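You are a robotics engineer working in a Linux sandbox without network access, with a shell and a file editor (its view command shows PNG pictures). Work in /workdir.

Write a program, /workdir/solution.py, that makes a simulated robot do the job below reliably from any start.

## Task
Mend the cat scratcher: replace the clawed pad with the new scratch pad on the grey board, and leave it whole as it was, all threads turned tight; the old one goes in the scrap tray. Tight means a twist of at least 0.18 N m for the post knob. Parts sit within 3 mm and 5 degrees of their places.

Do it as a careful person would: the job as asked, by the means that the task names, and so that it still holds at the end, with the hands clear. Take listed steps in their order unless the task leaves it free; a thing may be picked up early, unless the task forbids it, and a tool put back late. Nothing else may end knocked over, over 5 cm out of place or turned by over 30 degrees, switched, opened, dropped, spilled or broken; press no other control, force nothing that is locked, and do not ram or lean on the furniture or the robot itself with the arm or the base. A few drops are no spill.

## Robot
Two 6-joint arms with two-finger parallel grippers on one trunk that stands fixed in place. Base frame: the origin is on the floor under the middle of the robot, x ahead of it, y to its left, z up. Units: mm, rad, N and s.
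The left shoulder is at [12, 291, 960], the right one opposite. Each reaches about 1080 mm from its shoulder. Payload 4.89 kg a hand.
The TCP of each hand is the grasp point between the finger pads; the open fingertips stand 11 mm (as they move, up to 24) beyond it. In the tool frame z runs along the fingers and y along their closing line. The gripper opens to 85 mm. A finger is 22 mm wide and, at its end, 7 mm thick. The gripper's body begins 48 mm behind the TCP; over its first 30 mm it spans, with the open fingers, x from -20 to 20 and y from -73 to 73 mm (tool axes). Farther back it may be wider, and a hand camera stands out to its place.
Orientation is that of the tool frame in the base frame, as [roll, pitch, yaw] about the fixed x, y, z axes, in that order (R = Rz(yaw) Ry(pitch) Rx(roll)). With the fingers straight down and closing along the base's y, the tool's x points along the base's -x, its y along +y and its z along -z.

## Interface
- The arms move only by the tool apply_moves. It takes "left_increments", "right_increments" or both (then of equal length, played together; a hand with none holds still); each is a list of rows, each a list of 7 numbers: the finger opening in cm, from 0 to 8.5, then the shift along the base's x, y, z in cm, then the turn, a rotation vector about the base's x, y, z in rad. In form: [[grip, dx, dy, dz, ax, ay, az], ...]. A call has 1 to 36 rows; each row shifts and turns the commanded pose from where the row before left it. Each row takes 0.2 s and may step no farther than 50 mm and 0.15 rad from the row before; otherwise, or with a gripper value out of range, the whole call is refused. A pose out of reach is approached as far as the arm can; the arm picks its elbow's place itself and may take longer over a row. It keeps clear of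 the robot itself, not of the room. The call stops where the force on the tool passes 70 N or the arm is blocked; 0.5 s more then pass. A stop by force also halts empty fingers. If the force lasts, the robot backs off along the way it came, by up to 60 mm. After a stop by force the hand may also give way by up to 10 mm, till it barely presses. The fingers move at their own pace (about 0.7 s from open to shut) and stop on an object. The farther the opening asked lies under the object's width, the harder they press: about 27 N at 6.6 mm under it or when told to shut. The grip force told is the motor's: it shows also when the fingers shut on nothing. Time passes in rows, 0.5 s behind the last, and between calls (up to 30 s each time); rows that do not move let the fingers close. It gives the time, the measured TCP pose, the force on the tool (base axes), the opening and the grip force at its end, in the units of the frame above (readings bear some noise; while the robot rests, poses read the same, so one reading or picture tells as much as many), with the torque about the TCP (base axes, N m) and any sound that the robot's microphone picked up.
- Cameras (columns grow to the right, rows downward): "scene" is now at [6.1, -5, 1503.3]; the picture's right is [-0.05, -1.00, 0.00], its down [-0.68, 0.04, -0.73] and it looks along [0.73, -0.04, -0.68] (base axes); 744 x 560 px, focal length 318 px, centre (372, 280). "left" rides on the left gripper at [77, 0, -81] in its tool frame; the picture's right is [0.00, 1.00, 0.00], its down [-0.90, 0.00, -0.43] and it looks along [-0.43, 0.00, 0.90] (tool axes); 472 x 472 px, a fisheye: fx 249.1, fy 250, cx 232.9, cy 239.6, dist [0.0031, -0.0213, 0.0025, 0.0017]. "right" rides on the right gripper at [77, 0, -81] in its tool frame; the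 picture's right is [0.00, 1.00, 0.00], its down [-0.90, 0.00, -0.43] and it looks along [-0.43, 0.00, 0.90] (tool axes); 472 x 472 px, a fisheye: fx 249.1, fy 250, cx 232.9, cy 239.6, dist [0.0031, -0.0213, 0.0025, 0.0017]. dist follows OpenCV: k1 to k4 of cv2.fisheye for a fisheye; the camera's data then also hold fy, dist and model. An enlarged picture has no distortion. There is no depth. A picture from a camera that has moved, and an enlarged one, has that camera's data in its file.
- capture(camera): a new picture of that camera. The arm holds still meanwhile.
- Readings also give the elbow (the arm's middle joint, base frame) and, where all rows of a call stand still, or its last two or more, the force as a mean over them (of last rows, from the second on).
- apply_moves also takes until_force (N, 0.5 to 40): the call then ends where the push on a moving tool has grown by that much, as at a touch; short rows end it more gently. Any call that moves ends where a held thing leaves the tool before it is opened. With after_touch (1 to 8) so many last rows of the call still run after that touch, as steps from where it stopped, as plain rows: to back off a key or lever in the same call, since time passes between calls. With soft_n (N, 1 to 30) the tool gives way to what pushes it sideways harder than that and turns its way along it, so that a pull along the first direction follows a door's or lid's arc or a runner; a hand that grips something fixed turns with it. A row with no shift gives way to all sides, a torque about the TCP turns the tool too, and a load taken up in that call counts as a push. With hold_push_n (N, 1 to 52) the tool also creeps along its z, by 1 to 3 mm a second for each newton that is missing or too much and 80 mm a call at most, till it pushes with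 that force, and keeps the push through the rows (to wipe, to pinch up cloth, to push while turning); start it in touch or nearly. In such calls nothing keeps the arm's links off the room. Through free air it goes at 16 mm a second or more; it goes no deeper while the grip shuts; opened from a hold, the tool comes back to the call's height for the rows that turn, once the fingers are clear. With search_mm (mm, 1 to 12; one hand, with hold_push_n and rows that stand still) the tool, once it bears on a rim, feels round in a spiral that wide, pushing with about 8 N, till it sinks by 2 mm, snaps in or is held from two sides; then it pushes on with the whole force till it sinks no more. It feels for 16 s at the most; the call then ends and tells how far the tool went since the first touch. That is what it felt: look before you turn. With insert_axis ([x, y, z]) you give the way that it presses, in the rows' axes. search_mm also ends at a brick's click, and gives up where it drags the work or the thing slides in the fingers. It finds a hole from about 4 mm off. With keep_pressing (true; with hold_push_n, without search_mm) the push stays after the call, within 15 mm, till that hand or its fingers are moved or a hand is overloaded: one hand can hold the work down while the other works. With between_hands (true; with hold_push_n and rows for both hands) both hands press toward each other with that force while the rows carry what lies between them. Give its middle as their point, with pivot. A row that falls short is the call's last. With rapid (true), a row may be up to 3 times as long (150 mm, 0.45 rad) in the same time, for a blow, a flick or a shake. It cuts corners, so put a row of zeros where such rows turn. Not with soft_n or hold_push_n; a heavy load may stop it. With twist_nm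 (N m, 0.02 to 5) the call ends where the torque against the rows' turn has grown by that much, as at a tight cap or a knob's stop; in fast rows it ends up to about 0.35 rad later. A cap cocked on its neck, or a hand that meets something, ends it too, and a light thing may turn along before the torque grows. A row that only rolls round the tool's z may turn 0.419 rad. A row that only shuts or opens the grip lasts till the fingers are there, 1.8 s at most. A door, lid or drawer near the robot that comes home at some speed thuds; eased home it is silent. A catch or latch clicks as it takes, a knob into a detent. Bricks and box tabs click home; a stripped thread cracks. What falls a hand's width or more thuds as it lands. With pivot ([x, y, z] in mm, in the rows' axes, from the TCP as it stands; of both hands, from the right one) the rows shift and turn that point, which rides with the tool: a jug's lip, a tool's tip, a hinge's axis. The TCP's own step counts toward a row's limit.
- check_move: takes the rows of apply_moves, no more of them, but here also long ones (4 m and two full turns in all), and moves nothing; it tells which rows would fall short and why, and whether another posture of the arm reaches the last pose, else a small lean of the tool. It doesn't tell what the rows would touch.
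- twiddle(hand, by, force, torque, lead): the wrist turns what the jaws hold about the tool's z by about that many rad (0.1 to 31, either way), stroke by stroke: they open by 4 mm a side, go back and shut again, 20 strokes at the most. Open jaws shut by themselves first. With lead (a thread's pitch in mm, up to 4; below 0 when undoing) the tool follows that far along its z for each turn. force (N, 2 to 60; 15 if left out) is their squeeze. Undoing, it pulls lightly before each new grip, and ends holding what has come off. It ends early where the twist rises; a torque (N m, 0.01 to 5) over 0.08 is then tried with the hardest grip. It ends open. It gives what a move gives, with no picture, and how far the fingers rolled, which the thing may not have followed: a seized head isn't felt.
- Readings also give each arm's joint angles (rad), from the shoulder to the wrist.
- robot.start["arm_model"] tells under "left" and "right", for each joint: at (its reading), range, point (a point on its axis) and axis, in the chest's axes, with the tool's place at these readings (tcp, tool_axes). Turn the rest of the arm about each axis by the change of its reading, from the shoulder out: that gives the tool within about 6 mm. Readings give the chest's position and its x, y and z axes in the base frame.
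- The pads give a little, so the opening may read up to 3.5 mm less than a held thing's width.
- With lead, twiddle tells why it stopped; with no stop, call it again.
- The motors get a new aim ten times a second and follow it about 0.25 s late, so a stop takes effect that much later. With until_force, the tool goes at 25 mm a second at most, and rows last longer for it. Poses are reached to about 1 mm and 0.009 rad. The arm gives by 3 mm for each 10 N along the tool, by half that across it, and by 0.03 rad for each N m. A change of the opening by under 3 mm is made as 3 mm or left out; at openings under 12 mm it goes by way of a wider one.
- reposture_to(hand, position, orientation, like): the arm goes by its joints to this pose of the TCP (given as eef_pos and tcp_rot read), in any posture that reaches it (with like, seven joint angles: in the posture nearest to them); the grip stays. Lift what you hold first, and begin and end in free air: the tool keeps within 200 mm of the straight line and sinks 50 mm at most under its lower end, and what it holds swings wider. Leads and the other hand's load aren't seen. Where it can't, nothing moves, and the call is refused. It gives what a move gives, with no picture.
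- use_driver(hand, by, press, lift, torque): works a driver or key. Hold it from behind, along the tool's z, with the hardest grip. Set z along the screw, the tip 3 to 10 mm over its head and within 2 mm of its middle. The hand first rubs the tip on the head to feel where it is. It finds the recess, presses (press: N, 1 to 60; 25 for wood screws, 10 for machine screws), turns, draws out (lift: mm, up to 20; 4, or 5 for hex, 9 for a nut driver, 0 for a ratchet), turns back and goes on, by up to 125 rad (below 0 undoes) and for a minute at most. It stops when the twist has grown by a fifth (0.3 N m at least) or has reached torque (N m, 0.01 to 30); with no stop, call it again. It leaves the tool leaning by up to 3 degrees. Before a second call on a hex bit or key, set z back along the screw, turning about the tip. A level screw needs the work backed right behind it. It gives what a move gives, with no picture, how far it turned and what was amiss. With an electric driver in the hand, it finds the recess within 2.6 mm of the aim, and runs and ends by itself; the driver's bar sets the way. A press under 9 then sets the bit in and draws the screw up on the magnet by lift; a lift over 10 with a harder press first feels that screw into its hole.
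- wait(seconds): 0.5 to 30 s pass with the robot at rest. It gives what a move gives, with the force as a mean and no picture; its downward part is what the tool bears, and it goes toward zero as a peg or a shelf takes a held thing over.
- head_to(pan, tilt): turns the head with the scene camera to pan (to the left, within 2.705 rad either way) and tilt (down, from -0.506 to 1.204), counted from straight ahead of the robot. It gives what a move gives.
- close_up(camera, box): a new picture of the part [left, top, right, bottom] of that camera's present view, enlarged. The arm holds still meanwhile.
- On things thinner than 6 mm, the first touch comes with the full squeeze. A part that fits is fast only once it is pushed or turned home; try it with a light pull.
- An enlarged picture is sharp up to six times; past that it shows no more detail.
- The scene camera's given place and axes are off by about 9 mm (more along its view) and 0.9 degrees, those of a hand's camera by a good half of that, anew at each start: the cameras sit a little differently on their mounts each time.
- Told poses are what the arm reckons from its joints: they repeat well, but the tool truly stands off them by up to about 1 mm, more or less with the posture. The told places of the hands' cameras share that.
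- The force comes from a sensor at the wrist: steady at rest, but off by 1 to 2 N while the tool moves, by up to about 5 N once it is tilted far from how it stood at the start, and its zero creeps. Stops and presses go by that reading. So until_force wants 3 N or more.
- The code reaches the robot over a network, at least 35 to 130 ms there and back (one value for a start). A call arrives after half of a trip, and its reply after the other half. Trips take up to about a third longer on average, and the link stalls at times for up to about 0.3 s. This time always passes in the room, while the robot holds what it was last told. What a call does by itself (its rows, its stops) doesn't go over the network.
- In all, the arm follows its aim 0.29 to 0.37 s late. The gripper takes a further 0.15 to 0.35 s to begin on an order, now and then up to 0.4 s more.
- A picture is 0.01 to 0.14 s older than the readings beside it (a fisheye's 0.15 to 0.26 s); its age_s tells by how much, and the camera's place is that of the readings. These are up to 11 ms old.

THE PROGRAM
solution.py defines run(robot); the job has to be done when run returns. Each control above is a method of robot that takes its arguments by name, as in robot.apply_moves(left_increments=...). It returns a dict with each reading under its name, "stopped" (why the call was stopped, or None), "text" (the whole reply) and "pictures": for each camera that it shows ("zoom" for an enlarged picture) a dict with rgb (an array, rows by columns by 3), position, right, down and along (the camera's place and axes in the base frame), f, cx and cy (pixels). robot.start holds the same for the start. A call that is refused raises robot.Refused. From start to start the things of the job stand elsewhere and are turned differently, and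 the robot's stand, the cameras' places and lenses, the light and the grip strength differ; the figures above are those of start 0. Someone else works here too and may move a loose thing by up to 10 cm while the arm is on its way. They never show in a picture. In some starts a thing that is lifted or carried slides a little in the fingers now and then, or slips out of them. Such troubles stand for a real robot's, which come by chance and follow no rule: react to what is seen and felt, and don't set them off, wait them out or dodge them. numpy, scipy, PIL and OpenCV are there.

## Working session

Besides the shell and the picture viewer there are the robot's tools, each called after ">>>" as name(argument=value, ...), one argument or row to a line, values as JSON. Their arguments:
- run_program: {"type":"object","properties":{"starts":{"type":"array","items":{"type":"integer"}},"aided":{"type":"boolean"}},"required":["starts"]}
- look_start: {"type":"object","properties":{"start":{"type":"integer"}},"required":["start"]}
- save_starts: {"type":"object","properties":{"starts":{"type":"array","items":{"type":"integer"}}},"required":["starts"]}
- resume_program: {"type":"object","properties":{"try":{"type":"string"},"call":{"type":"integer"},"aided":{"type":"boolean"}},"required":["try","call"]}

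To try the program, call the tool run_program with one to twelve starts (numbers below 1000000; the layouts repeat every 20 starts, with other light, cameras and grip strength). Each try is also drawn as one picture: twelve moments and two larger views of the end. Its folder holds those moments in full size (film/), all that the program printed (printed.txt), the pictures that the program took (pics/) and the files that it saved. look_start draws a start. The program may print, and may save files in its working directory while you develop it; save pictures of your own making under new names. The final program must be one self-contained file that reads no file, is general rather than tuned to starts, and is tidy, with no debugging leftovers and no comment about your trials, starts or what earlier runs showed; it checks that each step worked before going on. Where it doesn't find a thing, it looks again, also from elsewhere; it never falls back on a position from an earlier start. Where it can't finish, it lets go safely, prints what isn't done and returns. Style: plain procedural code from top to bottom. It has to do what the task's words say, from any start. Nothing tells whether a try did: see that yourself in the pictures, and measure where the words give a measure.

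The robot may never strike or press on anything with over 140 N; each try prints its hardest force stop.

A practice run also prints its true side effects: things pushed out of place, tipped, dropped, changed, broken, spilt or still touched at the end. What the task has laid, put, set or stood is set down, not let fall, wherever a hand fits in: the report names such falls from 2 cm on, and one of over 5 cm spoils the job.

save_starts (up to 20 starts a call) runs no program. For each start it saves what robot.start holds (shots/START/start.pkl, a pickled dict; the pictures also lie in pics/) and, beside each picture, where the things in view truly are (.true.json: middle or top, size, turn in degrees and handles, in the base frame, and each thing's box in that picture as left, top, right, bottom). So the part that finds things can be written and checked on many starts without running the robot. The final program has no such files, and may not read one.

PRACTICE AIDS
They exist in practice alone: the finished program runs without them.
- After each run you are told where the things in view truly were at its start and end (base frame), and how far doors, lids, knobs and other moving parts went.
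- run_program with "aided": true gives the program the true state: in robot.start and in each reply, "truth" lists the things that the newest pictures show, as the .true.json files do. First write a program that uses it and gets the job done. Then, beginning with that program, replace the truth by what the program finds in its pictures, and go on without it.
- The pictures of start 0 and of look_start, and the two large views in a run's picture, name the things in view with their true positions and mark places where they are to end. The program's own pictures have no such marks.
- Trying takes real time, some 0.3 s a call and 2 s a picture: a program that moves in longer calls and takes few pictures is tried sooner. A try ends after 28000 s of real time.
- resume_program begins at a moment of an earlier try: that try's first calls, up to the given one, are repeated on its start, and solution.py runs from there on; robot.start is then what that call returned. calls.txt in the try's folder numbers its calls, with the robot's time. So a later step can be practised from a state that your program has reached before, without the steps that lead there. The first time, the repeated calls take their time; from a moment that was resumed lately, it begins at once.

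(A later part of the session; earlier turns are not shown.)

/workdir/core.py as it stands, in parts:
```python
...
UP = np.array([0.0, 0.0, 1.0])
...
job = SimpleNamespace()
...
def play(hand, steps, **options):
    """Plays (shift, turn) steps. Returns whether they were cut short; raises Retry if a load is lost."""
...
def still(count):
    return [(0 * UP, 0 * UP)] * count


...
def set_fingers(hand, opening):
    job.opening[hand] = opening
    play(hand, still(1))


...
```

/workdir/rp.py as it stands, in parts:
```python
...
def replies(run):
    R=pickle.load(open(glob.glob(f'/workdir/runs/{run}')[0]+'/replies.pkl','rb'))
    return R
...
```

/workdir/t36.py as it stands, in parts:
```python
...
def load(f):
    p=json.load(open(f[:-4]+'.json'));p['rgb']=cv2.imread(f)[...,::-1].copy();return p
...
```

```bash
cd /workdir && cat dev.py mk.sh lg.sh && diff core.py solution_knobtest.py; ls
```

```text
# ================================================================ development wrapper
import pickle, time, traceback, functools
REPLAY = None
LOG, REPLIES, DEPTH, TRUTH = [], [], [0], [[]]
def log(*a):
    LOG.append(f"[{len(REPLIES):3d} {job.reading['time'] if hasattr(job,'reading') else 0:6.1f}] " + "  " * DEPTH[0] + " ".join(str(x) for x in a))
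def r1(v): return np.round(np.asarray(v, float), 1).tolist()
def fmt(p): return None if p is None else f"{r1(p[:3])} {r1(np.degrees(p[3:]))}"
def pack(r):
    r = dict(r)
    r["pictures"] = {k: dict(p, rgb=cv2.imencode(".png", p["rgb"])[1]) for k, p in (r.get("pictures") or {}).items()}
    return r
def unpack(r):
    r = dict(r)
    r["pictures"] = {k: dict(p, rgb=cv2.imdecode(p["rgb"], 1)) for k, p in r["pictures"].items()}
    return r
class Proxy:
    def __init__(s, robot, old=None, upto=0):
        s.robot, s.old, s.upto = robot, old, upto
        s.start = unpack(old[0][2]) if old else robot.start
        s.Refused = robot.Refused
        REPLIES.append(("start", {}, pack(s.start)))
    def __getattr__(s, name):
        def call(**kw):
            n = len(REPLIES)
            if n <= s.upto:
                assert s.old[n][0] == name, (n, name, s.old[n][0])
                r = unpack(s.old[n][2])
            else:
                r = getattr(s.robot, name)(**kw)
            keep = pack(r if name in ("capture", "close_up") else dict(r, pictures={}))
            REPLIES.append((name, kw, keep))
            if r.get("truth"): TRUTH[0] = r["truth"]
            for l in r.get("text", "").split("\n"):
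                if "heard" in l or "short" in l: log("TEXT", l[:200])
            if name == "apply_moves":
                h = "left" if "left_increments" in kw else "right"
                o = {k: v for k, v in kw.items() if "incr" not in k}
                if o or r["stopped"]:
                    log("mv", h[0], o, "STOP " + r["stopped"][:60] if r["stopped"] else "", r[h + "_eef_pos"], "F", r[h + "_ft_force"], "Mz", r[h + "_moment"][2], "w", r[h + "_grip_width"])
            return r
        return call
def true_near(p, thing):
    key = {"post knob": "knob", "collar": "collar", "scrap tray": "scrap"}.get(thing.name, "pad")
    T = [t for t in TRUTH[0] if key in t["name"]]
    if not T or p is None: return ""
    c = p[:3] + (thing.height / 2 if key != "scrap" else 35) * UP
    t = min(T, key=lambda t: np.linalg.norm(np.array(t.get("centre", t.get("top"))) - c))
    return f"| err {r1(c - t.get('centre', t.get('top')))} yaw {'' if thing.is_round else round(np.degrees(wrap(p[3] - np.radians(t['yaw'] + 90 * (key == 'scrap')), np.pi)), 1)} tilt {t.get('tilt')} ({t['name']})"
def true_post():
    T = [t for t in TRUTH[0] if "base" in t["name"]]
    return f"| err {r1(job.post[:2] - T[0]['centre'][:2])} base yaw {T[0]['yaw']}" if T else ""
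def short(a):
    return a.name if isinstance(a, SimpleNamespace) and hasattr(a, "name") else a if isinstance(a, str) else r1(a) if isinstance(a, (float, np.ndarray)) else getattr(a, "__name__", "")
def trace(name, after=None, enter=True):
    f = globals()[name]
    @functools.wraps(f)
    def g(*a, **k):
        if enter: log(name, *[short(x) for x in a])
        DEPTH[0] += enter
        try:
            r = f(*a, **k)
        except Exception as e:
            log("!!", name, type(e).__name__, e); raise
        finally:
            DEPTH[0] -= enter
        if after: log("=" + name, after(r, *a))
        return r
    globals()[name] = g
def in_hand_log(r, hand):
    p, t = hand_pose(hand); w = np.r_[p + t.apply(r[:3]), (t * turn_of(r)).as_euler("xyz")[2], 0, 0]
    return f"{fmt(r)} support {LASTFIT[0]:.2f} {true_near(w, job.held)}"
LASTFIT = [0]
_best = best_fit
def best_fit(fits):
    r = _best(fits); LASTFIT[0] = r[1]; return r
_fit = fit
def fit(*a, **k):
    r = _fit(*a, **k); LASTFIT[:] = [r[1], r[0]]; return r
for n in ("deliver", "take", "park", "scrap", "put_on_post", "find_again", "locate", "find_post", "unscrew_knob", "screw_knob_down", "uncover_pad"): trace(n)
trace("lowest_askew", lambda r, pads: f"{r} wanted {[round(np.degrees(p.yaw) % 180, 1) for p in pads]}")
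trace("survey", lambda r: f"post {r1(job.post)} {true_post()} main {job.main} err {[(h, r1(job.error[h][:3]), r1(np.degrees(job.error[h][3:]))) for h in SIDE]} tray {fmt(job.tray.pose)} new {fmt(job.new.pose)}")
trace("seek", lambda r, v, t, *a: f"{r} {t.name} {fmt(t.pose)} merit {LASTFIT[0]:.2f} {true_near(t.pose, t)}", False)
trace("sight_stud", lambda r, h: f"{r} {r1(job.post)} support {LASTFIT[0]:.2f} {true_post()}", False)
trace("fit_on_post", lambda r, v, t, *a: f"{t.name} {fmt(r[0])} support {r[1]:.2f} {true_near(r[0], t)}", False)
trace("pose_in_hand", in_hand_log, False)
trace("straddle_knob", lambda r, *a: f"rise {r:.2f} support {LASTFIT[0]:.2f} {fmt(job.knob.pose)} {true_near(job.knob.pose, job.knob)} {true_post()}", False)
trace("is_clawed", lambda r, *a: r, False)
trace("twist_tight", lambda r, h: (r, [(x[2][h + "_moment"][2]) for x in REPLIES[-45:] if x[0] == "apply_moves" and len(x[1][h + "_increments"]) == 2 and abs(x[1][h + "_increments"][0][6] + 0.04) < 1e-6], true_post()))
trace("set_fingers", lambda r, h, o: f"{o} w {job.reading[h + '_grip_width']} gf {job.reading[h + '_gripper_force']} F {job.reading[h + '_ft_force']} at {job.reading[h + '_eef_pos']} lastfit {LASTFIT[0]:.2f} {fmt(LASTFIT[1])}", False)
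trace("parking_spot", lambda r, h, t: fmt(r), False)
trace("choose_hand", lambda r, t, p: f"{r} grip {t.grip[0]}", False)
trace("feel_onto_post", lambda r, h, s, t: f"{r} INSERT seated {r1(s)} at {r1(hand_pose(h)[0])}")
_run = run
def run(robot):
    t0 = time.time()
    old = pickle.load(open(f"/workdir/runs/{REPLAY[0]}/replies.pkl", "rb")) if REPLAY else None
    try:
        _run(Proxy(robot, old, REPLAY[1] if REPLAY else 0))
    except Exception:
        print(traceback.format_exc()[-1500:])
    finally:
        open("log.txt", "w").write("\n".join(LOG) + "\n")
        pickle.dump(REPLIES, open("replies.pkl", "wb"))
        print("calls", len(REPLIES) - 1, "sim", job.reading["time"], "real", round(time.time() - t0))
#!/bin/bash
# mk.sh [run call]
cat /workdir/core.py /workdir/dev.py > /workdir/solution.py
if [ -n "$1" ]; then sed -i "s/^REPLAY = None/REPLAY = ('$1', $2)/" /workdir/solution.py; fi
python -m pyflakes /workdir/core.py 2>/dev/null; python -c "import ast;ast.parse(open('/workdir/solution.py').read())"
#!/bin/bash
# lg.sh run from to
awk -v a=$2 -v b=$3 '{n=substr($0,2,3)+0; if(n>=a&&n<=b) print}' /workdir/runs/$1/log.txt | sed -E 's/\[0.0, 0.0, 0.0\]//g; s/stopped in row//; s/hand\): the force on the tool change//; s/yaw  tilt/tilt/; s/([0-9]\.[0-9]{2})[0-9]+/\1/g; s/ +/ /g' | cut -c1-${4:-210}
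1270a1271,1288
> 
> def run(robot):
>     job.robot, job.reading, job.held, job.hand, job.clear = robot, robot.start, None, "left", 1000
>     job.opening = {"left": 58, "right": 85}
>     def knob():
>         return [t for t in job.reading["truth"] if "knob" in t["name"]][0]
>     def rel():
>         b = [t for t in job.reading["truth"] if "base" in t["name"]][0]
>         return (knob()["yaw"] - b["yaw"]) % 360
>     p = np.array([765.3, 17.3, 960.0]); t = about_z(easy_yaw("left", p))
>     move("left", p + 60 * UP, t); settle_at("left", p + 40 * UP, t); move("left", p, t, step=5); settle_at("left", p, t)
>     zero = job.reading["left_moment"][2]
>     set_fingers("left", 0); play("left", [(-5 * UP, 0 * UP)] + still(1))
>     out = []
>     for k in range(45):
>         play("left", [(0 * UP, -0.012 * UP)] + still(2))
>         out.append((round(job.reading["left_moment"][2] - zero, 2), rel()))
>     print("tighten: (twist, knob yaw on base)", out)
aided.py
body.py
chk.py
core.py
core_017.py
core_021.py
core_023.py
core_026.py
core_new.py
core_tmp.py
core_v14.py
data.py
dev.py
fix.pkl
ins.py
knobcases.pkl
lg.sh
lib0.py
mk.sh
mont.py
pics
pr.sh
reach.py
replay.py
rp.py
runs
shots
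solution.py
solution_knobtest.py
start0
t1.py
t10.py
t11.py
t12.py
t13.py
t14.py
t15.py
t16.py
t17.py
t18.py
t19.py
t2.py
t20.py
t21.py
t22.py
t23.py
t24.py
t25.py
t26.py
t27.py
t28.py
t29.py
t3.py
t30.py
t31.py
t32.py
t33.py
t34.py
t35.py
t36.py
t37.py
t4.py
t5.py
t6.py
t7.py
t8.py
t9.py
tv.py
v
variant.py
vis.py
```

```bash
cd /workdir && sed -n 1,45p core.py && sed -n 300,428p core.py
```

```text
"""Mends the cat scratcher: takes it apart down to the clawed pad, puts that pad in the scrap
tray, fits the new one and builds the scratcher up again as it was.

Lengths are in mm, angles in rad. A thing's pose is [x, y, z, yaw, roll, pitch] of the middle of
its underside. A hand's own axes are: x the way its camera looks, y the closing line, z up the arm.
"""
from types import SimpleNamespace

import cv2
import numpy as np
from scipy.ndimage import gaussian_filter1d
from scipy.optimize import least_squares
from scipy.spatial.transform import Rotation

# The robot.
SIDE = {"left": 1, "right": -1}
TOOL_TO_HAND = Rotation.from_euler("xyz", [np.pi, 0, np.pi])
UP = np.array([0.0, 0.0, 1.0])
SHUT_FINGERTIPS = 24.0
ROLL_RANGE = 2.8
FINGER_ROOM = 20.0
GENTLE, HARD = 5.5, 14.0  # How far under a thing's width the fingers are told to shut.
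GIVE = 0.55  # How far the arm gives along the tool for each newton.

# The scratcher. job.post is the knob's seat, on the post's axis.
BASE_RADIUS = 105.0
SEAT_HEIGHT = 194.0
STUD_LENGTH = 14.0
THREAD_PITCH = 1.25
THREAD_LENGTH = 8.0
TIGHT_TWIST = 0.28

job = SimpleNamespace()


class Retry(Exception):
    """The step in hand did not work and has to begin again with a fresh look."""


class GiveUp(Exception):
    """The job cannot be finished."""


# ---------------------------------------------------------------- shapes

    bare = joined_to_scratcher(520) & (grid[..., 0] > grid[joined_to_scratcher(300), 0].min(initial=job.post[0]) - 10)
    bare[4:] &= bare[:-4].copy()
    job.grid = grid
    job.room = 4 * cv2.distanceTransform(np.pad(np.uint8(bare), 1), cv2.DIST_L2, 5)[1:-1, 1:-1]


# ---------------------------------------------------------------- arms

def hand_pose(hand):
    turn = Rotation.from_euler("xyz", job.reading[hand + "_tcp_rot"]) * TOOL_TO_HAND
    return np.array(job.reading[hand + "_eef_pos"], float), turn


def shoulder(hand):
    return np.array(job.reading["chest position"]) + [60, 420 * SIDE[hand], 0]


def spare_reach(hand, position):
    """How much farther than this a hand that points down could go."""
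    rise = position[2] + 242 - shoulder(hand)[2]
    return np.hypot(np.sqrt(816 ** 2 - rise ** 2) + 100, 133) - apart(position, shoulder(hand))


def within_reach(hand, position):
    """The position, drawn toward the shoulder as far as need be."""
    inward = (shoulder(hand) - position) * [1, 1, 0] / apart(position, shoulder(hand))
    return position + inward * max(0, 8 - spare_reach(hand, position))


def easy_yaw(hand, position):
    """The hand's yaw with the last joint in the middle of its range."""
    x, y, _ = position[:3] - shoulder(hand)
    return np.arctan2(y, x) + SIDE[hand] * np.arcsin(133 / np.hypot(x, y))


def yaw_and_lean(hand, position, turn):
    x, y, _ = turn.apply([0, 1, 0])
    middle = easy_yaw(hand, position)
    yaw = middle + wrap(np.arctan2(-x, y) - middle)
    return yaw, (turn * about_z(-yaw)).as_rotvec()


def is_gripping(hand):
    return job.reading[hand + "_gripper_force"] > 4


def play(hand, steps, **options):
    """Plays (shift, turn) steps. Returns whether they were cut short; raises Retry if a load is lost."""
    rows = [[float(v) for v in (job.opening[hand] / 10, *np.divide(shift, 10), *turn)] for shift, turn in steps]
    for first in range(0, len(rows), 36):
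        job.reading = job.robot.apply_moves(**{hand + "_increments": rows[first:first + 36]}, **options)
        stopped = bool(job.reading["stopped"])
        if stopped:
            break
    if job.held:
        if stopped:
            job.reading = job.robot.wait(seconds=0.5)
        if not is_gripping(hand):
            lost, job.held = job.held, None
            lost.pose = np.r_[hand_pose(hand)[0][:2], lost.pose[2:]]
            raise Retry(f"the {lost.name} left the fingers")
    return stopped


def still(count):
    return [(0 * UP, 0 * UP)] * count


def move(hand, position, turn=None, step=40, **options):
    """Goes straight to a pose. Returns whether a touch that was watched for ended the move."""
    here, now = hand_pose(hand)
    yaw, lean = yaw_and_lean(hand, here, now)
    end_yaw, end_lean = (yaw, lean) if turn is None else yaw_and_lean(hand, position, turn)
    swing = abs(end_yaw - yaw) + np.linalg.norm(end_lean - lean)
    count = int(max(np.linalg.norm(position - here) / step, swing / 0.14)) + 1
    path = [Rotation.from_rotvec(lean + (end_lean - lean) * k) * about_z(yaw + (end_yaw - yaw) * k)
            for k in np.linspace(0, 1, count + 1)]
    steps = [((position - here) / count, (b * a.inv()).as_rotvec()) for a, b in zip(path, path[1:])]
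    stopped = play(hand, steps + still(0 if options else 2), **options)
    if stopped and not options:
        raise Retry("the arm was stopped on its way")
    return stopped


def settle_at(hand, position, turn):
    """Goes to a pose and takes out what is left of the arm's error."""
    for _ in range(3):
        move(hand, position, turn)
        if apart(hand_pose(hand)[0], position) < 0.35:
            break


def move_to_height(hand, height, step=40, **options):
    return move(hand, np.r_[hand_pose(hand)[0][:2], height], step=step, **options)


def roll_to(hand, yaw):
    angle = yaw - yaw_and_lean(hand, *hand_pose(hand))[0]
    count = int(abs(angle) / 0.4) + 1
    play(hand, [(0 * UP, UP * angle / count)] * count + still(1))


def set_fingers(hand, opening):
    job.opening[hand] = opening
    play(hand, still(1))


def go_home(hand):
    home = shoulder(hand) + [340, 180 * SIDE[hand], 100]
    if apart(hand_pose(hand)[0], home) > 10:
        if hand_pose(hand)[0][2] < job.clear - 3:
            move_to_height(hand, job.clear)
        job.opening[hand] = 85
        move(hand, home, about_z(0.5 * SIDE[hand]))


def fly(hand, position, turn):
    """Goes to a pose over the top of everything, with the other arm out of the way."""
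    if job.hand != hand:
        go_home(job.hand)
        job.hand = hand
    here = hand_pose(hand)[0]
    if apart(here, position) > 25 or (hand_pose(hand)[1] * turn.inv()).magnitude() > 0.3:
        if here[2] < job.clear - 3:
            move(hand, within_reach(hand, np.r_[here[:2], job.clear]))
        move(hand, within_reach(hand, np.r_[position[:2], max(position[2], job.clear)]), turn)
    move(hand, position, turn)
```

```bash
cd /workdir && sed -n 940,1270p core.py
```

```text
        raise Retry(f"the {thing.name} is not on the post")
    if not thing.is_round:
        follow_scratcher(yaw_beneath(view, thing) - thing.beneath)
        if abs(wrap(thing.pose[3] - thing.yaw, np.pi)) > np.radians(2):
            raise Retry(f"the {thing.name} sits askew")


def follow_scratcher(turned):
    """Turns the pads' places along with the scratcher if that has been shifted since they were noted."""
    if apart(job.post, job.noted_post) > 4:
        for pad in job.things:
            if pad.shape is PAD_SHAPE:
                pad.yaw, pad.beneath = pad.yaw + turned, pad.beneath + turned
    job.noted_post = job.post


def find_again(thing):
    """Finds a thing whose place is in doubt: on the post if it was near there, else loose."""
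    if job.held:
        park(job.hand)
        return
    if hand_pose(job.hand)[0][2] < job.clear - 3:
        move(job.hand, within_reach(job.hand, np.r_[hand_pose(job.hand)[0][:2], job.clear]), step=20)
    here = hand_pose(job.hand)[0]
    if thing.on_post or apart(here, job.post) < 60:
        study_post(job.main, thing)
    if not thing.on_post:
        locate(thing)


def deliver(thing, put, goal=None):
    """Takes a thing and has put set it down. If no hand reaches both it and the goal, it changes
    hands by way of the table. Whatever goes wrong, the thing is found again and taken anew."""
    for attempt in range(10):
        try:
            if attempt or thing.pose is None:
                find_again(thing)
            for _ in range(2):
                direct = choose_hand(thing, [thing.pose] if goal is None else [thing.pose, goal()])
                hand = direct or choose_hand(thing, [thing.pose])
                if hand is None:
                    raise GiveUp(f"the {thing.name} is out of reach")
                take(hand, thing)
                if direct:
                    put(hand)
                    return
                job.kept_free = []
                park(hand, choose_spot(thing, SIDE))
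        except Retry as trouble:
            print(f"Trying again: {trouble}.")
    raise GiveUp(f"the {thing.name} could not be moved")


def fit_back(thing):
    deliver(thing, put_on_post, lambda: upright(job.post, thing.yaw))


def lowest_askew(pads):
    """Which of the two uppermost pads is not seen in its place on the post, the lower first; else None."""
    top = len(pads) - 1
    view = study_post(job.main, pads[top])
    if not pads[top].on_post:
        pads[top].on_post = True  # The collar holds it there.
        return top
    beneath = yaw_beneath(view, pads[top])
    follow_scratcher(beneath - pads[top].beneath)
    for level, yaw in [(top - 1, beneath), (top, pads[top].pose[3])]:
        if level >= 0 and abs(wrap(yaw - pads[level].yaw, np.pi)) > np.radians(2.5):
            return level
    return None


def build_up(pads):
    """Fits the pads, given from the bottom up, and the collar. A pad that is jostled out of its
    place meanwhile is uncovered and fitted anew. Returns whether they all sit straight."""
    parts, level = pads + [job.collar], 0
    for attempt in range(4):
        if attempt:
            print(f"Trying again: the {parts[level].name} has turned out of its place.")
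            for thing in reversed(parts[level + 1:]):
                deliver(thing, park)
        for thing in parts[level:]:
            fit_back(thing)
        level = with_retries(lowest_askew, pads)
        if level is None:
            return True
    return False


# ---------------------------------------------------------------- the knob

def straddle_knob(hand, yaw):
    """Brings the open fingers round the knob on its stud. Returns how far it stands over its seat."""
    knob = job.knob
    for _ in range(4):
        job.opening[hand] = 2 * knob.radius + 20
        grip_point = knob.pose[:3] + knob.grip
        if np.linalg.norm(hand_pose(hand)[0] - grip_point) > 6:
            fly(hand, np.r_[grip_point[:2], job.clear], about_z(easy_yaw(hand, job.post)))
            if move(hand, grip_point, step=5, until_force=6):
                move_to_height(hand, job.clear)
        roll_to(hand, yaw)
        view = look(hand, knob.pose[:3] + 15 * UP, 42)
        pose, support = fit_twice(view, knob.shape, knob.pose, [4, 4, 2, 0, 0, 0], 5)
        if support > 0.6 and np.linalg.norm(hand_pose(hand)[0] - pose[:3] - knob.grip) < 6:
            knob.pose, job.post = pose, np.r_[pose[:2], job.post[2]]
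            if apart(hand_pose(hand)[0], pose) > 0.4 or abs(hand_pose(hand)[0][2] - grip_point[2]) > 1.5:
                settle_at(hand, pose[:3] + knob.grip, about_z(yaw))
            return pose[2] - job.post[2]
        job.opening[hand] = 85
        fly(hand, within_reach(hand, job.post + 130 * UP), about_z(easy_yaw(hand, job.post)))
        seat = spot_cap(look(hand))
        if seat is not None:
            knob.pose[:2] = seat[:2]
            job.post = np.r_[seat[:2], job.post[2]]
    raise GiveUp("the knob is not to be seen on the post")


def grip_knob(hand, squeeze, press):
    """Shuts the fingers on the knob and bears down with press newtons, which keeps the base from creeping."""
    job.unloaded = job.reading[hand + "_ft_force"][2]
    set_fingers(hand, 2 * job.knob.radius - squeeze)
    if not is_gripping(hand):
        raise Retry("the fingers missed the knob")
    play(hand, [(-press * GIVE * UP, 0 * UP)])


def bearing(hand):
    """How hard the hand bears down on the knob; below zero it pulls."""
    return job.reading[hand + "_ft_force"][2] - job.unloaded


def turn_knob(hand, angle, step, **options):
    """Turns the gripped knob along its thread; above zero undoes it."""
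    count = int(abs(angle) / step) + 1
    return play(hand, [(UP * THREAD_PITCH * angle / count / (2 * np.pi), UP * angle / count)] * count, **options)


def release_knob(hand):
    set_fingers(hand, 2 * job.knob.radius + 20)


def comes_off(hand):
    """Pulls the gripped knob lightly. Returns whether it came up by itself; if not, it is eased back."""
    height = hand_pose(hand)[0][2]
    for _ in range(3):
        if not move_to_height(hand, height + 10, step=1, until_force=3):
            play(hand, still(2))
            if bearing(hand) > -2.5:
                return True
            break
    move_to_height(hand, height, step=2)
    return False


def unscrew_knob():
    """Undoes the knob stroke by stroke till a light pull brings it off, and parks it."""
    hand, knob = job.main, job.knob
    knob.pose, knob.on_post = upright(job.post), True
    for stroke in range(20):
        rise = straddle_knob(hand, easy_yaw(hand, job.post) - ROLL_RANGE)
        grip_knob(hand, HARD, 10)
        if stroke == 0:
            job.seated = rise
        binds = turn_knob(hand, 0.6, 0.1, twist_nm=0.2 if rise - job.seated > 2 else 1.5)
        binds = binds or turn_knob(hand, 2 * ROLL_RANGE - 0.6, 0.4, twist_nm=0.2)
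        play(hand, [(max(bearing(hand) - 1, 0) * GIVE * UP, 0 * UP)] + still(1))
        if rise - job.seated > THREAD_LENGTH - 1.5 and comes_off(hand):
            break
        release_knob(hand)
        knob.pose[2] += 0 if binds else 1
    else:
        raise GiveUp("the knob does not come off its thread")
    job.held = knob
    try:
        move_to_height(hand, job.clear, step=10)
        park(hand)
    except Retry as trouble:
        print(f"Trying again: {trouble}.")
        find_again(knob)
        if knob.on_post:
            deliver(knob, park)


def screw_knob_down():
    """Runs the knob down its thread, slowly near the seat, till it bears."""
    hand, knob = job.main, job.knob
    for _ in range(20):
        gap = straddle_knob(hand, easy_yaw(hand, job.post) + ROLL_RANGE) - job.seated
        quick = np.clip((gap - 0.9) / THREAD_PITCH * 2 * np.pi, 0, 2 * ROLL_RANGE)
        grip_knob(hand, GENTLE, 6)
        bears = quick > 0.1 and turn_knob(hand, -quick, 0.4, twist_nm=0.15)
        if not bears and quick < 2 * ROLL_RANGE - 0.1:
            bears = turn_knob(hand, quick - 2 * ROLL_RANGE, 0.1, twist_nm=0.12)
        release_knob(hand)
        knob.pose[2] -= 0.5 if bears else 1
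        if bears and twist_tight(hand):
            return
    raise GiveUp("the knob does not go tight")


def twist_tight(hand):
    """Tightens the knob in small steps, reading the twist at rest. Returns whether it is tight."""
    gap = straddle_knob(hand, easy_yaw(hand, job.post) + 1.0) - job.seated
    if gap > 2:
        return False
    zero = job.reading[hand + "_moment"][2]
    grip_knob(hand, HARD, 5.5)
    twists = []
    for _ in range(40):
        play(hand, [(0 * UP, -0.04 * UP)] + still(1))
        twists.append(abs(job.reading[hand + "_moment"][2] - zero))
        firm = len(twists) > 1 and min(twists[-2:]) > TIGHT_TWIST
        # If the fingers or the base slip round first, the twist stays level; that must still be well over 0.18.
        slipping = (len(twists) > 7 and np.mean(twists[-8:]) > 0.23
                    and np.mean(twists[-4:]) < np.mean(twists[-8:-4]) + 0.01)
        if firm or slipping:
            break
    release_knob(hand)
    return firm or slipping


# ---------------------------------------------------------------- the job

def prepare(robot):
    vars(job).clear()
    job.robot, job.reading = robot, robot.start
    job.hand, job.held, job.clear, job.kept_free = "left", None, 0, []
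    job.opening = {hand: 85 for hand in SIDE}
    job.whole = {camera: view_of(picture) for camera, picture in robot.start["pictures"].items()}
    job.mount = {}
    for hand in SIDE:
        position, turn = hand_pose(hand)
        job.mount[hand] = turn.inv().apply(job.whole[hand].eye - position), turn.inv().apply(job.whole[hand].axes)
    job.knob = new_thing("post knob", KNOB_SHAPE, 26)
    job.collar = new_thing("collar", COLLAR_SHAPE, 24)
    job.tray = new_thing("scrap tray", TRAY_SHAPE, roughness=5)
    job.new = new_pad("new pad")
    job.things = [job.knob, job.collar, job.tray, job.new]


def with_retries(step, *arguments):
    for _ in range(3):
        try:
            return step(*arguments)
        except Retry as trouble:
            print(f"Trying again: {trouble}.")
            reason = str(trouble)
    raise GiveUp(reason)


def uncover_pad(height):
    """Studies the pad that is uppermost on the post, and notes its place."""
    pad = new_pad("pad")
    pad.seat = height
    for pad.roughness in (1, 4):
        view = study_post(job.main, pad)
        if pad.on_post:
            break
    else:
        raise Retry("no pad is to be seen on the post")
    clawed = is_clawed(view, pad.pose)
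    pad.name, pad.roughness = ("clawed pad", 5) if clawed else ("good pad", 1)
    pad.beneath = yaw_beneath(view, pad)
    return pad, clawed


def mend():
    knob, collar, tray, new = job.knob, job.collar, job.tray, job.new
    with_retries(survey)
    for thing in (tray, new):
        if thing.pose is None:
            locate(thing)
    knob.seat, collar.seat = job.post[2] + THREAD_LENGTH, job.post[2] - collar.height
    handover = choose_spot(new_pad("pad"), SIDE)
    if handover is not None and min(spare_reach(hand, np.r_[job.post[:2], job.clear]) for hand in SIDE) < 30:
        job.kept_free = [handover]

    with_retries(unscrew_knob)
    collar.pose, collar.on_post = upright([*job.post[:2], collar.seat]), True
    deliver(collar, park)
    good_pads = []
    for level in range(1, 5):
        pad, clawed = with_retries(uncover_pad, collar.seat - level * new.height)
        pad.yaw = pad.pose[3]
        if good_pads:
            # Lifting the pad above may have jostled this one, so the earlier sight of it counts for more.
            follow_scratcher(pad.yaw - good_pads[-1].beneath)
            change = wrap(pad.yaw - good_pads[-1].beneath, np.pi)
            if abs(change) < 0.3:
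                pad.yaw = good_pads[-1].beneath + np.clip(change / 2, -0.02, 0.02)
        job.noted_post = job.post
        job.things.append(pad)
        if clawed:
            break
        deliver(pad, park)
        good_pads.append(pad)
    else:
        raise GiveUp("no clawed pad was found")
    deliver(pad, scrap, lambda: tray.pose)
    del job.to_do["scrap"]

    new.seat, new.yaw, new.beneath = pad.seat, pad.yaw, pad.beneath
    if build_up([new] + good_pads[::-1]):
        del job.to_do["build"]
    fit_back(knob)
    with_retries(screw_knob_down)
    del job.to_do["tighten"]


def run(robot):
    prepare(robot)
    job.to_do = {"scrap": "taking the clawed pad to the scrap tray",
                 "build": "setting the new pad and the parts over it straight on the post",
                 "tighten": "screwing the knob on tight"}
    try:
        mend()
    except (GiveUp, Retry, robot.Refused) as trouble:
        print(f"Stopped: {trouble}.")
    try:
        if job.held:
            unload(job.hand)
    except (Retry, robot.Refused) as trouble:
        print(f"While setting the load down: {trouble}.")
    try:
        if not job.held:
            set_fingers(job.hand, max(job.opening[job.hand], 60))
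            go_home(job.hand)
    except (Retry, robot.Refused) as trouble:
        print(f"While drawing the hand back: {trouble}.")
    print(f"Not done: {'; '.join(job.to_do.values())}." if job.to_do else "The scratcher is mended.")
```

```bash
cd /workdir && ls runs | tail -30; ls runs/026_start412; cat chk.py; cat runs/028*/printed.txt | cut -c1-1500; cat runs/027*/printed.txt | cut -c1-1500
```

```text
023_start311
024_start305
024_start307
024_start312
024_start313
024_start314
024_start315
024_start316
024_start317
024_start318
024_start319
024_start327
024_start331
025_start303
025_start307
025_start311
026_start412
026_start413
026_start414
026_start415
026_start416
026_start417
026_start418
026_start419
026_start421
026_start425
026_start427
026_start431
027_start216
028_start216
calls.txt
film
film.png
pics
printed.txt
solution.py
import sys,glob,pickle,re,numpy as np
for d in sorted(glob.glob(f'runs/{sys.argv[1]}_*')):
    L=open(d+'/log.txt').read()
    print(d[5:], [x[14:60] for x in open(d+'/printed.txt').read().split('\n') if 'again' in x], 'strokes',L.count('=straddle_knob'), 'probes',L.count("{'until_force': 3.5}")-L.count('=feel_onto'))
tighten: (twist, knob yaw on base) [(0.06, 204.0), (0.07, 203.0), (0.08, 202.0), (0.06, 201.0), (0.07, 201.0), (0.09, 200.0), (0.11, 199.0), (0.18, 199.0), (0.17, 198.0), (0.15, 197.0), (0.16, 197.0), (0.24, 196.0), (0.18, 196.0), (0.16, 195.0), (0.23, 195.0), (0.21, 194.0), (0.23, 193.0), (0.22, 193.0), (0.23, 192.0), (0.18, 192.0), (0.25, 191.0), (0.2, 191.0), (0.19, 191.0), (0.18, 191.0), (0.2, 190.0), (0.25, 190.0), (0.25, 189.0), (0.25, 189.0), (0.25, 189.0), (0.24, 189.0), (0.27, 189.0), (0.3, 189.0), (0.32, 189.0), (0.31, 189.0), (0.22, 189.0), (0.18, 189.0), (0.2, 189.0), (0.21, 189.0), (0.26, 189.0), (0.23,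 189.0), (0.23, 189.0), (0.2, 189.0), (0.15, 189.0), (0.2, 189.0), (0.19, 189.0)]
undo: (twist, knob yaw on base) [(-0.07, 204.0), (0.05, 205.0), (-0.08, 205.0), (-0.08, 205.0), (-0.11, 205.0), (-0.12, 205.0), (-0.1, 206.0), (-0.15, 206.0), (-0.11, 207.0), (-0.13, 207.0), (-0.07, 208.0), (-0.09, 208.0), (-0.09, 209.0), (-0.11, 210.0), (-0.07, 210.0), (-0.09, 211.0)]
```

```bash
cd /workdir && ./lg.sh 021_start216 345 420 260 | tail -50; tail -75 runs/021_start216/calls.txt | cut -c1-170
```

```text
[345 577.1] mv l {'twist_nm': 0.15} [765.1, 17.6, 964.0] F [-0.1, -2.0, 6.6] Mz 0.0 w 37.7
[346 582.4] =set_fingers 57.96 w 58.8 gf 0.0 F [-0.4, 0.7, -0.4] at [765.1, 17.5, 964.1] lastfit 0.83 [765.5, 18.4, 938.9] 
[350 589.3] =straddle_knob rise 5.09 support 0.82 [765.2, 18.3, 937.9] | err [0.2, 0.3, -1.7] tilt 0 (post knob) | err [0.2, 0.3] base yaw -114.0
[351 591.4] =set_fingers 32.46 w 37.7 gf 21.3 F [-0.1, 0.9, 0.0] at [765.0, 17.8, 964.4] lastfit 0.82 [765.2, 18.3, 937.9] 
[353 592.4] mv l {'twist_nm': 0.15} [764.9, 17.5, 962.6] F [-1.9, -0.2, 7.3] Mz 0.02 w 37.7
[354 597.8] =set_fingers 57.96 w 58.4 gf 0.0 F [-0.4, 1.2, -0.1] at [764.9, 17.5, 962.6] lastfit 0.82 [765.2, 18.3, 937.9] 
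[359 606.1] =straddle_knob rise 3.92 support 0.84 [765.7, 18.4, 936.7] | err [0.7, 0.4, -1.9] tilt 0 (post knob) | err [0.7, 0.4] base yaw -114.0
[360 608.3] =set_fingers 32.46 w 37.9 gf 21.4 F [0.0, 0.9, -0.1] at [764.9, 18.1, 963.1] lastfit 0.84 [765.7, 18.4, 936.7] 
[362 609.2] mv l {'twist_nm': 0.15} [765.0, 17.3, 961.6] F [-1.4, 0.4, 6.9] Mz 0.01 w 37.9
[363 614.6] =set_fingers 57.96 w 58.0 gf 0.0 F [-0.1, 1.0, -0.3] at [765.0, 17.3, 961.6] lastfit 0.84 [765.7, 18.4, 936.7] 
[366 619.9] =straddle_knob rise 2.66 support 0.83 [765.5, 18.4, 935.5] | err [0.5, 0.4, -1.2] tilt 0 (post knob) | err [0.5, 0.4] base yaw -114.0
[367 622.1] =set_fingers 32.46 w 37.7 gf 21.0 F [-0.4, -1.7, 0.3] at [765.0, 17.9, 961.3] lastfit 0.83 [765.5, 18.4, 935.5] 
[369 623.1] mv l {'twist_nm': 0.15} [764.9, 17.6, 960.1] F [-0.3, -1.6, 5.9] Mz 0.01 w 37.7
[370 628.5] =set_fingers 57.96 w 58.0 gf 0.0 F [-0.6, 0.9, 0.5] at [764.9, 17.6, 960.0] lastfit 0.83 [765.5, 18.4, 935.5] 
[373 633.7] =straddle_knob rise 1.61 support 0.83 [765.3, 18.5, 934.4] | err [0.3, 0.5, -1.2] tilt 0 (post knob) | err [0.3, 0.5] base yaw -114.0
[374 635.7] =set_fingers 32.46 w 37.2 gf 21.1 F [0.5, -1.9, -0.3] at [765.1, 17.9, 960.3] lastfit 0.83 [765.3, 18.5, 934.4] 
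[376 636.6] mv l {'twist_nm': 0.15} [765.7, 17.9, 960.0] F [2.6, -2.7, 5.0] Mz 0.02 w 37.2
[377 638.5] mv l {'twist_nm': 0.12} [765.0, 17.5, 959.1] F [-0.4, -2.1, 4.5] Mz 0.01 w 37.2
[378 646.5] mv l {'twist_nm': 0.12} [765.0, 17.6, 959.1] F [-0.5, -2.1, 5.1] Mz 0.01 w 37.2
[379 649.3] =set_fingers 57.96 w 58.4 gf 0.1 F [0.1, 1.3, -0.4] at [765.0, 17.5, 959.1] lastfit 0.83 [765.3, 18.5, 934.4] 
[382 654.9] =straddle_knob rise 0.36 support 0.82 [765.1, 18.4, 933.2] | err [0.1, 0.4, -1.5] tilt 0 (post knob) | err [0.1, 0.4] base yaw -114.0
[383 657.0] =set_fingers 32.46 w 37.7 gf 21.0 F [0.2, 0.7, -0.5] at [765.0, 18.0, 959.3] lastfit 0.82 [765.1, 18.4, 933.2] 
[385 658.0] mv l {'twist_nm': 0.12} [765.8, 17.2, 958.4] F [-0.4, -0.8, 5.1] Mz 0.03 w 37.7
[386 666.0] mv l {'twist_nm': 0.12} STOP 14 (left hand): the torque grew by the amount [765.4, 17.6, 958.1] F [-0.2, 0.4, 0.2] Mz -0.17 w 37.7
[387 671.5] =set_fingers 57.96 w 58.0 gf 0.0 F [-0.3, 1.1, -0.2] at [765.3, 17.6, 958.1] lastfit 0.82 [765.1, 18.4, 933.2] 
[387 671.5] twist_tight left
[390 675.6] =straddle_knob rise -0.30 support 0.84 [765.5, 18.1, 932.5] | err [0.5, 0.1, -1.1] tilt 0 (post knob) | err [0.5, 0.1] base yaw -114.0
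[391 676.9] =set_fingers 23.96 w 37.7 gf 22.0 F [1.4, -0.7, 0.8] at [765.7, 17.9, 958.6] lastfit 0.84 [765.5, 18.1, 932.5] 
[412 702.2] =set_fingers 57.96 w 58.0 gf 0.0 F [-0.4, 0.7, 0.5] at [765.3, 17.6, 956.8] lastfit 0.84 [765.5, 18.1, 932.5] 
[412 702.2] =twist_tight (np.True_, [0.03, 0.05, 0.04, 0.07, 0.08, 0.1, 0.13, 0.12, 0.18, 0.22, 0.14, 0.16, 0.26, 0.24, 0.28, 0.2, 0.24, 0.22, 0.17], '| err [0.5, 0.1] base yaw -115.0')
[413 703.9] =set_fingers 60 w 60.8 gf 0.0 F [-0.5, 0.5, 0.4] at [765.4, 17.6, 956.8] lastfit 0.84 [765.5, 18.1, 932.5] 
340 572.5 s close_up
341 573.9 s apply_moves
342 576.1 s apply_moves
343 577.1 s apply_moves
344 580.6 s apply_moves
345 582.4 s apply_moves
346 586.4 s apply_moves
347 586.5 s close_up
348 587.9 s apply_moves
349 589.3 s apply_moves
350 591.4 s apply_moves
351 592.4 s apply_moves
352 596.0 s apply_moves
353 597.8 s apply_moves
354 601.8 s apply_moves
355 601.9 s close_up
356 603.3 s apply_moves
357 604.7 s apply_moves
358 606.1 s apply_moves
359 608.3 s apply_moves
360 609.2 s apply_moves
361 612.8 s apply_moves
362 614.6 s apply_moves
363 618.4 s apply_moves
364 618.5 s close_up
365 619.9 s apply_moves
366 622.1 s apply_moves
367 623.1 s apply_moves
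368 626.7 s apply_moves
369 628.5 s apply_moves
370 632.2 s apply_moves
371 632.3 s close_up
372 633.7 s apply_moves
373 635.7 s apply_moves
374 636.6 s apply_moves
375 638.5 s apply_moves
376 646.5 s apply_moves
377 647.5 s apply_moves
378 649.3 s apply_moves
379 653.3 s apply_moves
380 653.4 s close_up
381 654.9 s apply_moves
382 657.0 s apply_moves
383 658.0 s apply_moves
384 666.0 s apply_moves
385 670.1 s apply_moves
386 671.5 s apply_moves
387 674.1 s apply_moves
388 674.1 s close_up
389 675.6 s apply_moves
390 676.9 s apply_moves
391 677.9 s apply_moves
392 679.1 s apply_moves
393 680.2 s apply_moves
394 681.6 s apply_moves
395 682.8 s apply_moves
396 684.0 s apply_moves
397 685.1 s apply_moves
398 686.3 s apply_moves
399 687.4 s apply_moves
400 688.6 s apply_moves
401 689.9 s apply_moves
402 691.0 s apply_moves
403 692.2 s apply_moves
404 693.4 s apply_moves
405 694.6 s apply_moves
406 695.7 s apply_moves
407 696.9 s apply_moves
408 698.1 s apply_moves
409 699.3 s apply_moves
410 700.5 s apply_moves
411 702.2 s apply_moves
412 703.9 s apply_moves
413 705.4 s apply_moves
414 710.2 s apply_moves
```

```bash
cd /workdir && cat core.py > solution.py && cat >> solution.py <<'EOF'

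def run(robot):
    job.robot, job.reading, job.held, job.hand, job.clear = robot, robot.start, None, "left", 1000
    job.opening = {"left": 23.96, "right": 85}
    def get(n):
        return [t for t in job.reading["truth"] if n in t["name"]]
    def rel():
        b = get("base")[0]
        return (get("knob")[0]["yaw"] - b["yaw"]) % 360
    print([t for t in job.reading["truth"]])
    def series(n, step, rest=1):
        out = []
        for k in range(n):
            play("left", [(0 * UP, step * UP)] + still(rest))
            out.append(f"{job.reading['left_moment'][2]:.2f}@{rel():.0f}")
        print(" ".join(out), "F", job.reading["left_ft_force"], "base", get("base")[0]["yaw"], "collar", get("collar")[0]["yaw"])
    print("start", rel(), job.reading["left_moment"])
    series(19, -0.04)
    for k in range(3):
        job.reading = robot.wait(seconds=2); print("wait", job.reading["left_moment"], job.reading["left_ft_force"])
    series(1, 0)
    for r in range(3):
        set_fingers("left", 58); print("released", rel(), job.reading["left_moment"])
        series(2, 0, 5)
        play("left", [(3 * UP, 0 * UP)]); play("left", [(0 * UP, 0.3 * UP)] * 2 + still(2))
        print("rolled", rel(), job.reading["left_moment"])
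        set_fingers("left", 24); print("gripped", rel(), job.reading["left_moment"])
        play("left", [(-3 * UP, 0 * UP)]); print("pressed", rel(), job.reading["left_moment"])
        series(15, -0.04)
    set_fingers("left", 58); print("released", rel(), job.reading["left_moment"])
    series(2, 0, 5)
EOF
```

```text
(no output)
```

>>> resume_program(
  try="021_start216",
  call=391,
  aided=true,
)

```text
start 216: the program ran to its end; ended at 800 s after 92 calls; force stops 0; side effects: none; picture: runs/029_start216/film.png
truly, at the start (base frame, mm): scratcher base middle [765.0, 17.0, 844.0], turned -114.0 degrees; scratch pad middle [765.0, 17.0, 785.0], turned -174.0 degrees; scratch pad middle [765.0, 17.0, 815.0], turned -84.0 degrees; scratch pad middle [765.0, 17.0, 845.0], turned -174.0 degrees; scratch pad middle [780.0, -274.0, 761.0], turned -9.0 degrees; scratch pad middle [765.0, 17.0, 905.0], turned 176.0 degrees; post collar middle [765.0, 17.0, 927.0], turned -114.0 degrees; post knob middle [765.0, 17.0, 949.0], turned -114.0 degrees; clawed pad middle [765.0, 17.0, 875.0], turned -94.0 degrees; scrap top [787.0, 329.0, 744.0], turned -114.0 degrees
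truly, at the end (base frame, mm): scratcher base middle [762.0, 18.0, 844.0], turned -117.0 degrees; scratch pad middle [762.0, 18.0, 785.0], turned -177.0 degrees; scratch pad middle [762.0, 18.0, 815.0], turned -87.0 degrees; scratch pad middle [762.0, 18.0, 845.0], turned -177.0 degrees; scratch pad middle [762.0, 18.0, 875.0], turned 79.0 degrees; scratch pad middle [762.0, 18.0, 905.0], turned 173.0 degrees; post collar middle [762.0, 19.0, 927.0], turned -118.0 degrees; post knob middle [762.0, 18.0, 949.0], turned 85.0 degrees; clawed pad middle [785.0, 328.0, 759.0], turned -25.0 degrees; scrap top [787.0, 329.0, 744.0], turned -114.0 degrees; grey board middle [795.0, -254.0, 743.0], turned -84.0 degrees; scratcher leaflet middle [1076.0, -115.0, 873.0], turned -81.0 degrees; scrap tray middle [787.0, 329.0, 757.0], turned -114.0 degrees
truly, parts that move: gift box left front ear turns from 90 (shut) to 0 (open) degrees: -0 at the start, -0 to -0 on the way, -0 at the end; gift box front wall turns from 90 (shut) to 0 (open) degrees: -0 at the start, -0 to -0 on the way, -0 at the end
.0]}, {'name': 'post knob', 'centre': [765.0, 18.0, 949.0], 'size': [38.0, 38.0, 31.0], 'yaw': 121.0, 'tilt': 0, 'foot_top_z': [934.0, 965.0]}, {'name': 'clawed pad', 'centre': [785.0, 328.0, 759.0], 'size': [150.0, 54.0, 30.0], 'yaw': -25.0, 'tilt': 0, 'foot_top_z': [744.0, 774.0]}, {'name': 'scrap', 'top': [787.0, 329.0, 744.0], 'size': [134.0, 204.0], 'yaw': -114.0}, {'name': 'grey board', 'centre': [795.0, -254.0, 743.0], 'size': [180.0, 250.0, 6.0], 'yaw': -84.0, 'tilt': 0, 'foot_top_z': [740.0, 746.0]}, {'name': 'scratcher leaflet', 'centre': [1076.0, -115.0, 873.0], 'size': [420.0, 193.0, 265.0], 'yaw': -81.0, 'tilt': 0, 'foot_top_z': [740.0, 1005.0]}, {'name': 'scrap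 tray', 'centre': [787.0, 329.0, 757.0], 'size': [140.0, 210.0, 35.0], 'yaw': -114.0, 'tilt': 0, 'foot_top_z': [740.0, 775.0]}]
start 235.0 [-0.12, -0.04, 0.01]
0.02@233 0.03@230 0.06@228 0.05@226 0.10@223 0.11@221 0.11@219 0.13@216 0.14@214 0.16@212 0.20@211 0.21@209 0.20@208 0.25@206 0.21@205 0.24@203 0.24@203 0.25@203 0.21@203 F [-0.4, -2.3, 3.9] base -115.0 collar -116.0
wait [-0.13, -0.16, 0.11] [0.0, -2.5, 2.9]
wait [-0.09, -0.12, 0.02] [0.2, -2.7, 3.3]
wait [-0.3, -0.09, 0.02] [-0.2, -2.3, 3.1]
0.05@203 F [-0.2, -1.5, 4.3] base -115.0 collar -116.0
released 203.0 [-0.09, -0.08, -0.01]
-0.02@203 -0.01@203 F [-0.4, 0.5, -0.2] base -115.0 collar -116.0
rolled 203.0 [-0.11, -0.08, -0.02]
gripped 203.0 [-0.04, -0.11, 0.02]
pressed 203.0 [-0.07, 0.0, -0.01]
0.21@203 0.18@203 0.18@203 0.15@203 0.12@203 0.12@203 0.30@203 0.37@203 0.43@202 0.37@202 0.35@202 0.31@203 0.27@203 0.22@203 0.22@203 F [0.5, -2.4, 2.8] base -116.0 collar -117.0
released 203.0 [0.0, 0.0, 0.0]
-0.01@203 0.00@203 F [0.0, 0.2, 0.4] base -116.0 collar -117.0
rolled 203.0 [-0.08, -0.05, -0.02]
gripped 203.0 [-0.2, -0.07, -0.05]
pressed 203.0 [-0.18, 0.08, -0.02]
0.20@203 0.23@203 0.20@203 0.16@203 0.11@203 0.13@203 0.25@203 0.39@203 0.44@203 0.32@202 0.38@202 0.34@202 0.24@202 0.30@202 0.25@202 F [0.3, -2.1, 1.6] base -116.0 collar -118.0
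released 202.0 [-0.1, -0.11, -0.02]
-0.01@202 -0.02@202 F [-0.7, 0.9, 0.0] base -116.0 collar -118.0
rolled 202.0 [-0.14, -0.05, -0.03]
gripped 202.0 [-0.07, -0.03, 0.0]
pressed 202.0 [-0.07, -0.02, -0.02]
0.23@202 0.23@202 0.23@202 0.18@202 0.15@202 0.11@202 0.15@202 0.36@202 0.43@202 0.43@202 0.39@202 0.35@202 0.32@202 0.24@202 0.28@202 F [0.6, -1.9, 2.6] base -117.0 collar -118.0
released 202.0 [-0.16, -0.03, -0.02]
-0.01@202 -0.01@202 F [-0.4, 1.1, -0.6] base -117.0 collar -118.0
```

```bash
cd /workdir && cp core.py solution.py && cat > t38.py <<'EOF'
import pickle,sys,numpy as np
R=pickle.load(open(f'runs/{sys.argv[1]}/replies.pkl','rb'))
for n,(name,kw,r) in enumerate(R):
    if n<int(sys.argv[2]): continue
    T=r.get('truth') or []
    k=[t for t in T if 'knob' in t['name']]; b=[t for t in T if 'base' in t['name']]
    h='left' if 'left_increments' in kw else 'right'
    if name=='apply_moves' and k and b:
        print(n, r['time'], 'rel',(k[0]['yaw']-b[0]['yaw'])%360,'base',b[0]['yaw'],'hand',round(np.degrees(r[h+'_tcp_rot'][2]),1),'M',r[h+'_moment'],'F',r[h+'_ft_force'],'w',r[h+'_grip_width'])
EOF
python t38.py 021_start216 382; for r in 027 028 029; do echo $r; sed -n '380,394p' runs/${r}_start216/calls.txt | tr '\n' ';'; echo; done; sed -n '410,420p' runs/028_start216/calls.txt
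```

```text
382 657.0 rel 159.0 base -114.0 hand -39.9 M [-0.14, 0.04, -0.02] F [0.2, 0.7, -0.5] w 37.7
383 658.0 rel 159.0 base -114.0 hand -39.9 M [-0.13, 0.11, 0.0] F [-0.1, 1.2, 4.9] w 37.7
384 666.0 rel 313.0 base -114.0 hand 114.0 M [-0.34, 0.11, 0.03] F [-0.4, -0.8, 5.1] w 37.7
385 670.1 rel 235.0 base -114.0 hand 37.6 M [-0.09, -0.11, -0.17] F [-0.2, 0.4, 0.2] w 37.7
386 671.5 rel 235.0 base -114.0 hand 37.8 M [-0.16, -0.04, -0.02] F [-0.3, 1.1, -0.2] w 58.0
387 674.1 rel 235.0 base -114.0 hand -142.6 M [-0.17, 0.03, -0.01] F [0.2, 1.0, -0.1] w 58.0
389 675.6 rel 235.0 base -114.0 hand -142.7 M [-0.14, 0.02, -0.02] F [0.1, 0.9, -0.1] w 58.0
390 676.9 rel 235.0 base -114.0 hand -143.2 M [-0.17, -0.01, -0.02] F [1.4, -0.7, 0.8] w 37.7
391 677.9 rel 235.0 base -114.0 hand -143.2 M [-0.12, -0.04, 0.01] F [3.1, -2.3, 5.5] w 37.7
392 679.1 rel 233.0 base -114.0 hand -145.1 M [-0.06, 0.06, 0.03] F [0.1, -0.2, 6.1] w 37.7
393 680.2 rel 230.0 base -114.0 hand -147.5 M [-0.14, -0.04, 0.05] F [3.4, -2.3, 5.4] w 37.7
394 681.6 rel 228.0 base -114.0 hand -149.8 M [0.03, -0.03, 0.04] F [1.2, -0.5, 4.9] w 37.7
395 682.8 rel 226.0 base -114.0 hand -152.0 M [-0.11, -0.13, 0.07] F [0.4, 0.1, 5.9] w 37.7
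396 684.0 rel 223.0 base -114.0 hand -154.3 M [-0.13, -0.05, 0.08] F [1.0, -0.1, 5.6] w 37.7
397 685.1 rel 221.0 base -114.0 hand -156.4 M [-0.01, 0.02, 0.1] F [1.2, -2.8, 5.6] w 37.7
398 686.3 rel 219.0 base -114.0 hand -158.8 M [-0.07, -0.07, 0.13] F [0.8, -2.5, 5.7] w 37.7
399 687.4 rel 217.0 base -114.0 hand -161.0 M [-0.12, 0.0, 0.12] F [0.7, 0.1, 6.2] w 37.7
400 688.6 rel 215.0 base -115.0 hand -163.2 M [-0.12, -0.11, 0.18] F [2.8, -2.0, 4.8] w 37.7
401 689.9 rel 213.0 base -115.0 hand -165.4 M [-0.14, -0.07, 0.22] F [0.5, -1.7, 6.3] w 37.7
402 691.0 rel 211.0 base -115.0 hand -167.6 M [-0.14, 0.09, 0.14] F [1.7, -2.0, 6.0] w 37.7
403 692.2 rel 209.0 base -115.0 hand -169.9 M [-0.11, -0.03, 0.16] F [0.8, -2.2, 6.0] w 37.7
404 693.4 rel 207.0 base -115.0 hand -172.0 M [-0.21, -0.05, 0.26] F [0.3, -2.3, 5.6] w 37.7
405 694.6 rel 205.0 base -115.0 hand -174.7 M [-0.03, 0.01, 0.24] F [0.9, -2.4, 5.8] w 37.7
406 695.7 rel 204.0 base -115.0 hand -176.7 M [-0.03, -0.03, 0.28] F [1.1, -3.1, 6.0] w 37.9
407 696.9 rel 204.0 base -115.0 hand -179.2 M [-0.14, -0.07, 0.2] F [1.1, -2.1, 4.9] w 37.9
408 698.1 rel 204.0 base -115.0 hand 178.7 M [-0.2, -0.12, 0.24] F [0.5, -1.8, 3.5] w 37.9
409 699.3 rel 204.0 base -115.0 hand 176.2 M [-0.13, -0.1, 0.22] F [0.1, -2.1, 3.2] w 37.9
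410 700.5 rel 204.0 base -115.0 hand 173.9 M [-0.19, -0.1, 0.17] F [-0.1, -2.1, 3.5] w 37.7
411 702.2 rel 204.0 base -115.0 hand 173.9 M [-0.09, -0.08, -0.02] F [-0.4, 0.7, 0.5] w 58.0
412 703.9 rel 204.0 base -115.0 hand 173.9 M [-0.07, -0.08, -0.01] F [-0.5, 0.5, 0.4] w 60.8
413 705.4 rel 204.0 base -115.0 hand 173.5 M [-0.11, 0.03, -0.02] F [0.2, 0.7, 0.1] w 60.8
414 710.2 rel 204.0 base -115.0 hand -151.3 M [-0.05, -0.1, -0.02] F [-0.6, 0.4, 0.0] w 84.8
027
380 653.4 s close_up;381 654.9 s apply_moves;382 657.0 s apply_moves;383 658.0 s apply_moves;384 666.0 s apply_moves;385 670.1 s apply_moves;386 671.5 s apply_moves;387 674.1 s apply_moves;388 674.1 s close_up;389 675.6 s apply_moves;390 676.9 s apply_moves;391 677.9 s apply_moves;392 679.1 s apply_moves;393 680.2 s apply_moves;394 681.6 s apply_moves;
028
380 653.4 s close_up;381 654.9 s apply_moves;382 657.0 s apply_moves;383 658.0 s apply_moves;384 666.0 s apply_moves;385 670.1 s apply_moves;386 671.5 s apply_moves;387 674.1 s apply_moves;388 674.1 s close_up;389 675.6 s apply_moves;390 676.9 s apply_moves;391 677.9 s apply_moves;392 679.1 s apply_moves;393 680.2 s apply_moves;394 681.6 s apply_moves;
029
380 653.4 s close_up;381 654.9 s apply_moves;382 657.0 s apply_moves;383 658.0 s apply_moves;384 666.0 s apply_moves;385 670.1 s apply_moves;386 671.5 s apply_moves;387 674.1 s apply_moves;388 674.1 s close_up;389 675.6 s apply_moves;390 676.9 s apply_moves;391 677.9 s apply_moves;392 679.1 s apply_moves;393 680.2 s apply_moves;394 681.7 s apply_moves;
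410 700.5 s apply_moves
411 702.2 s apply_moves
412 703.9 s apply_moves
413 705.4 s apply_moves
414 710.2 s apply_moves
415 715.0 s apply_moves
416 716.3 s apply_moves
417 717.7 s apply_moves
418 719.1 s apply_moves
419 722.0 s apply_moves
420 723.4 s apply_moves
```

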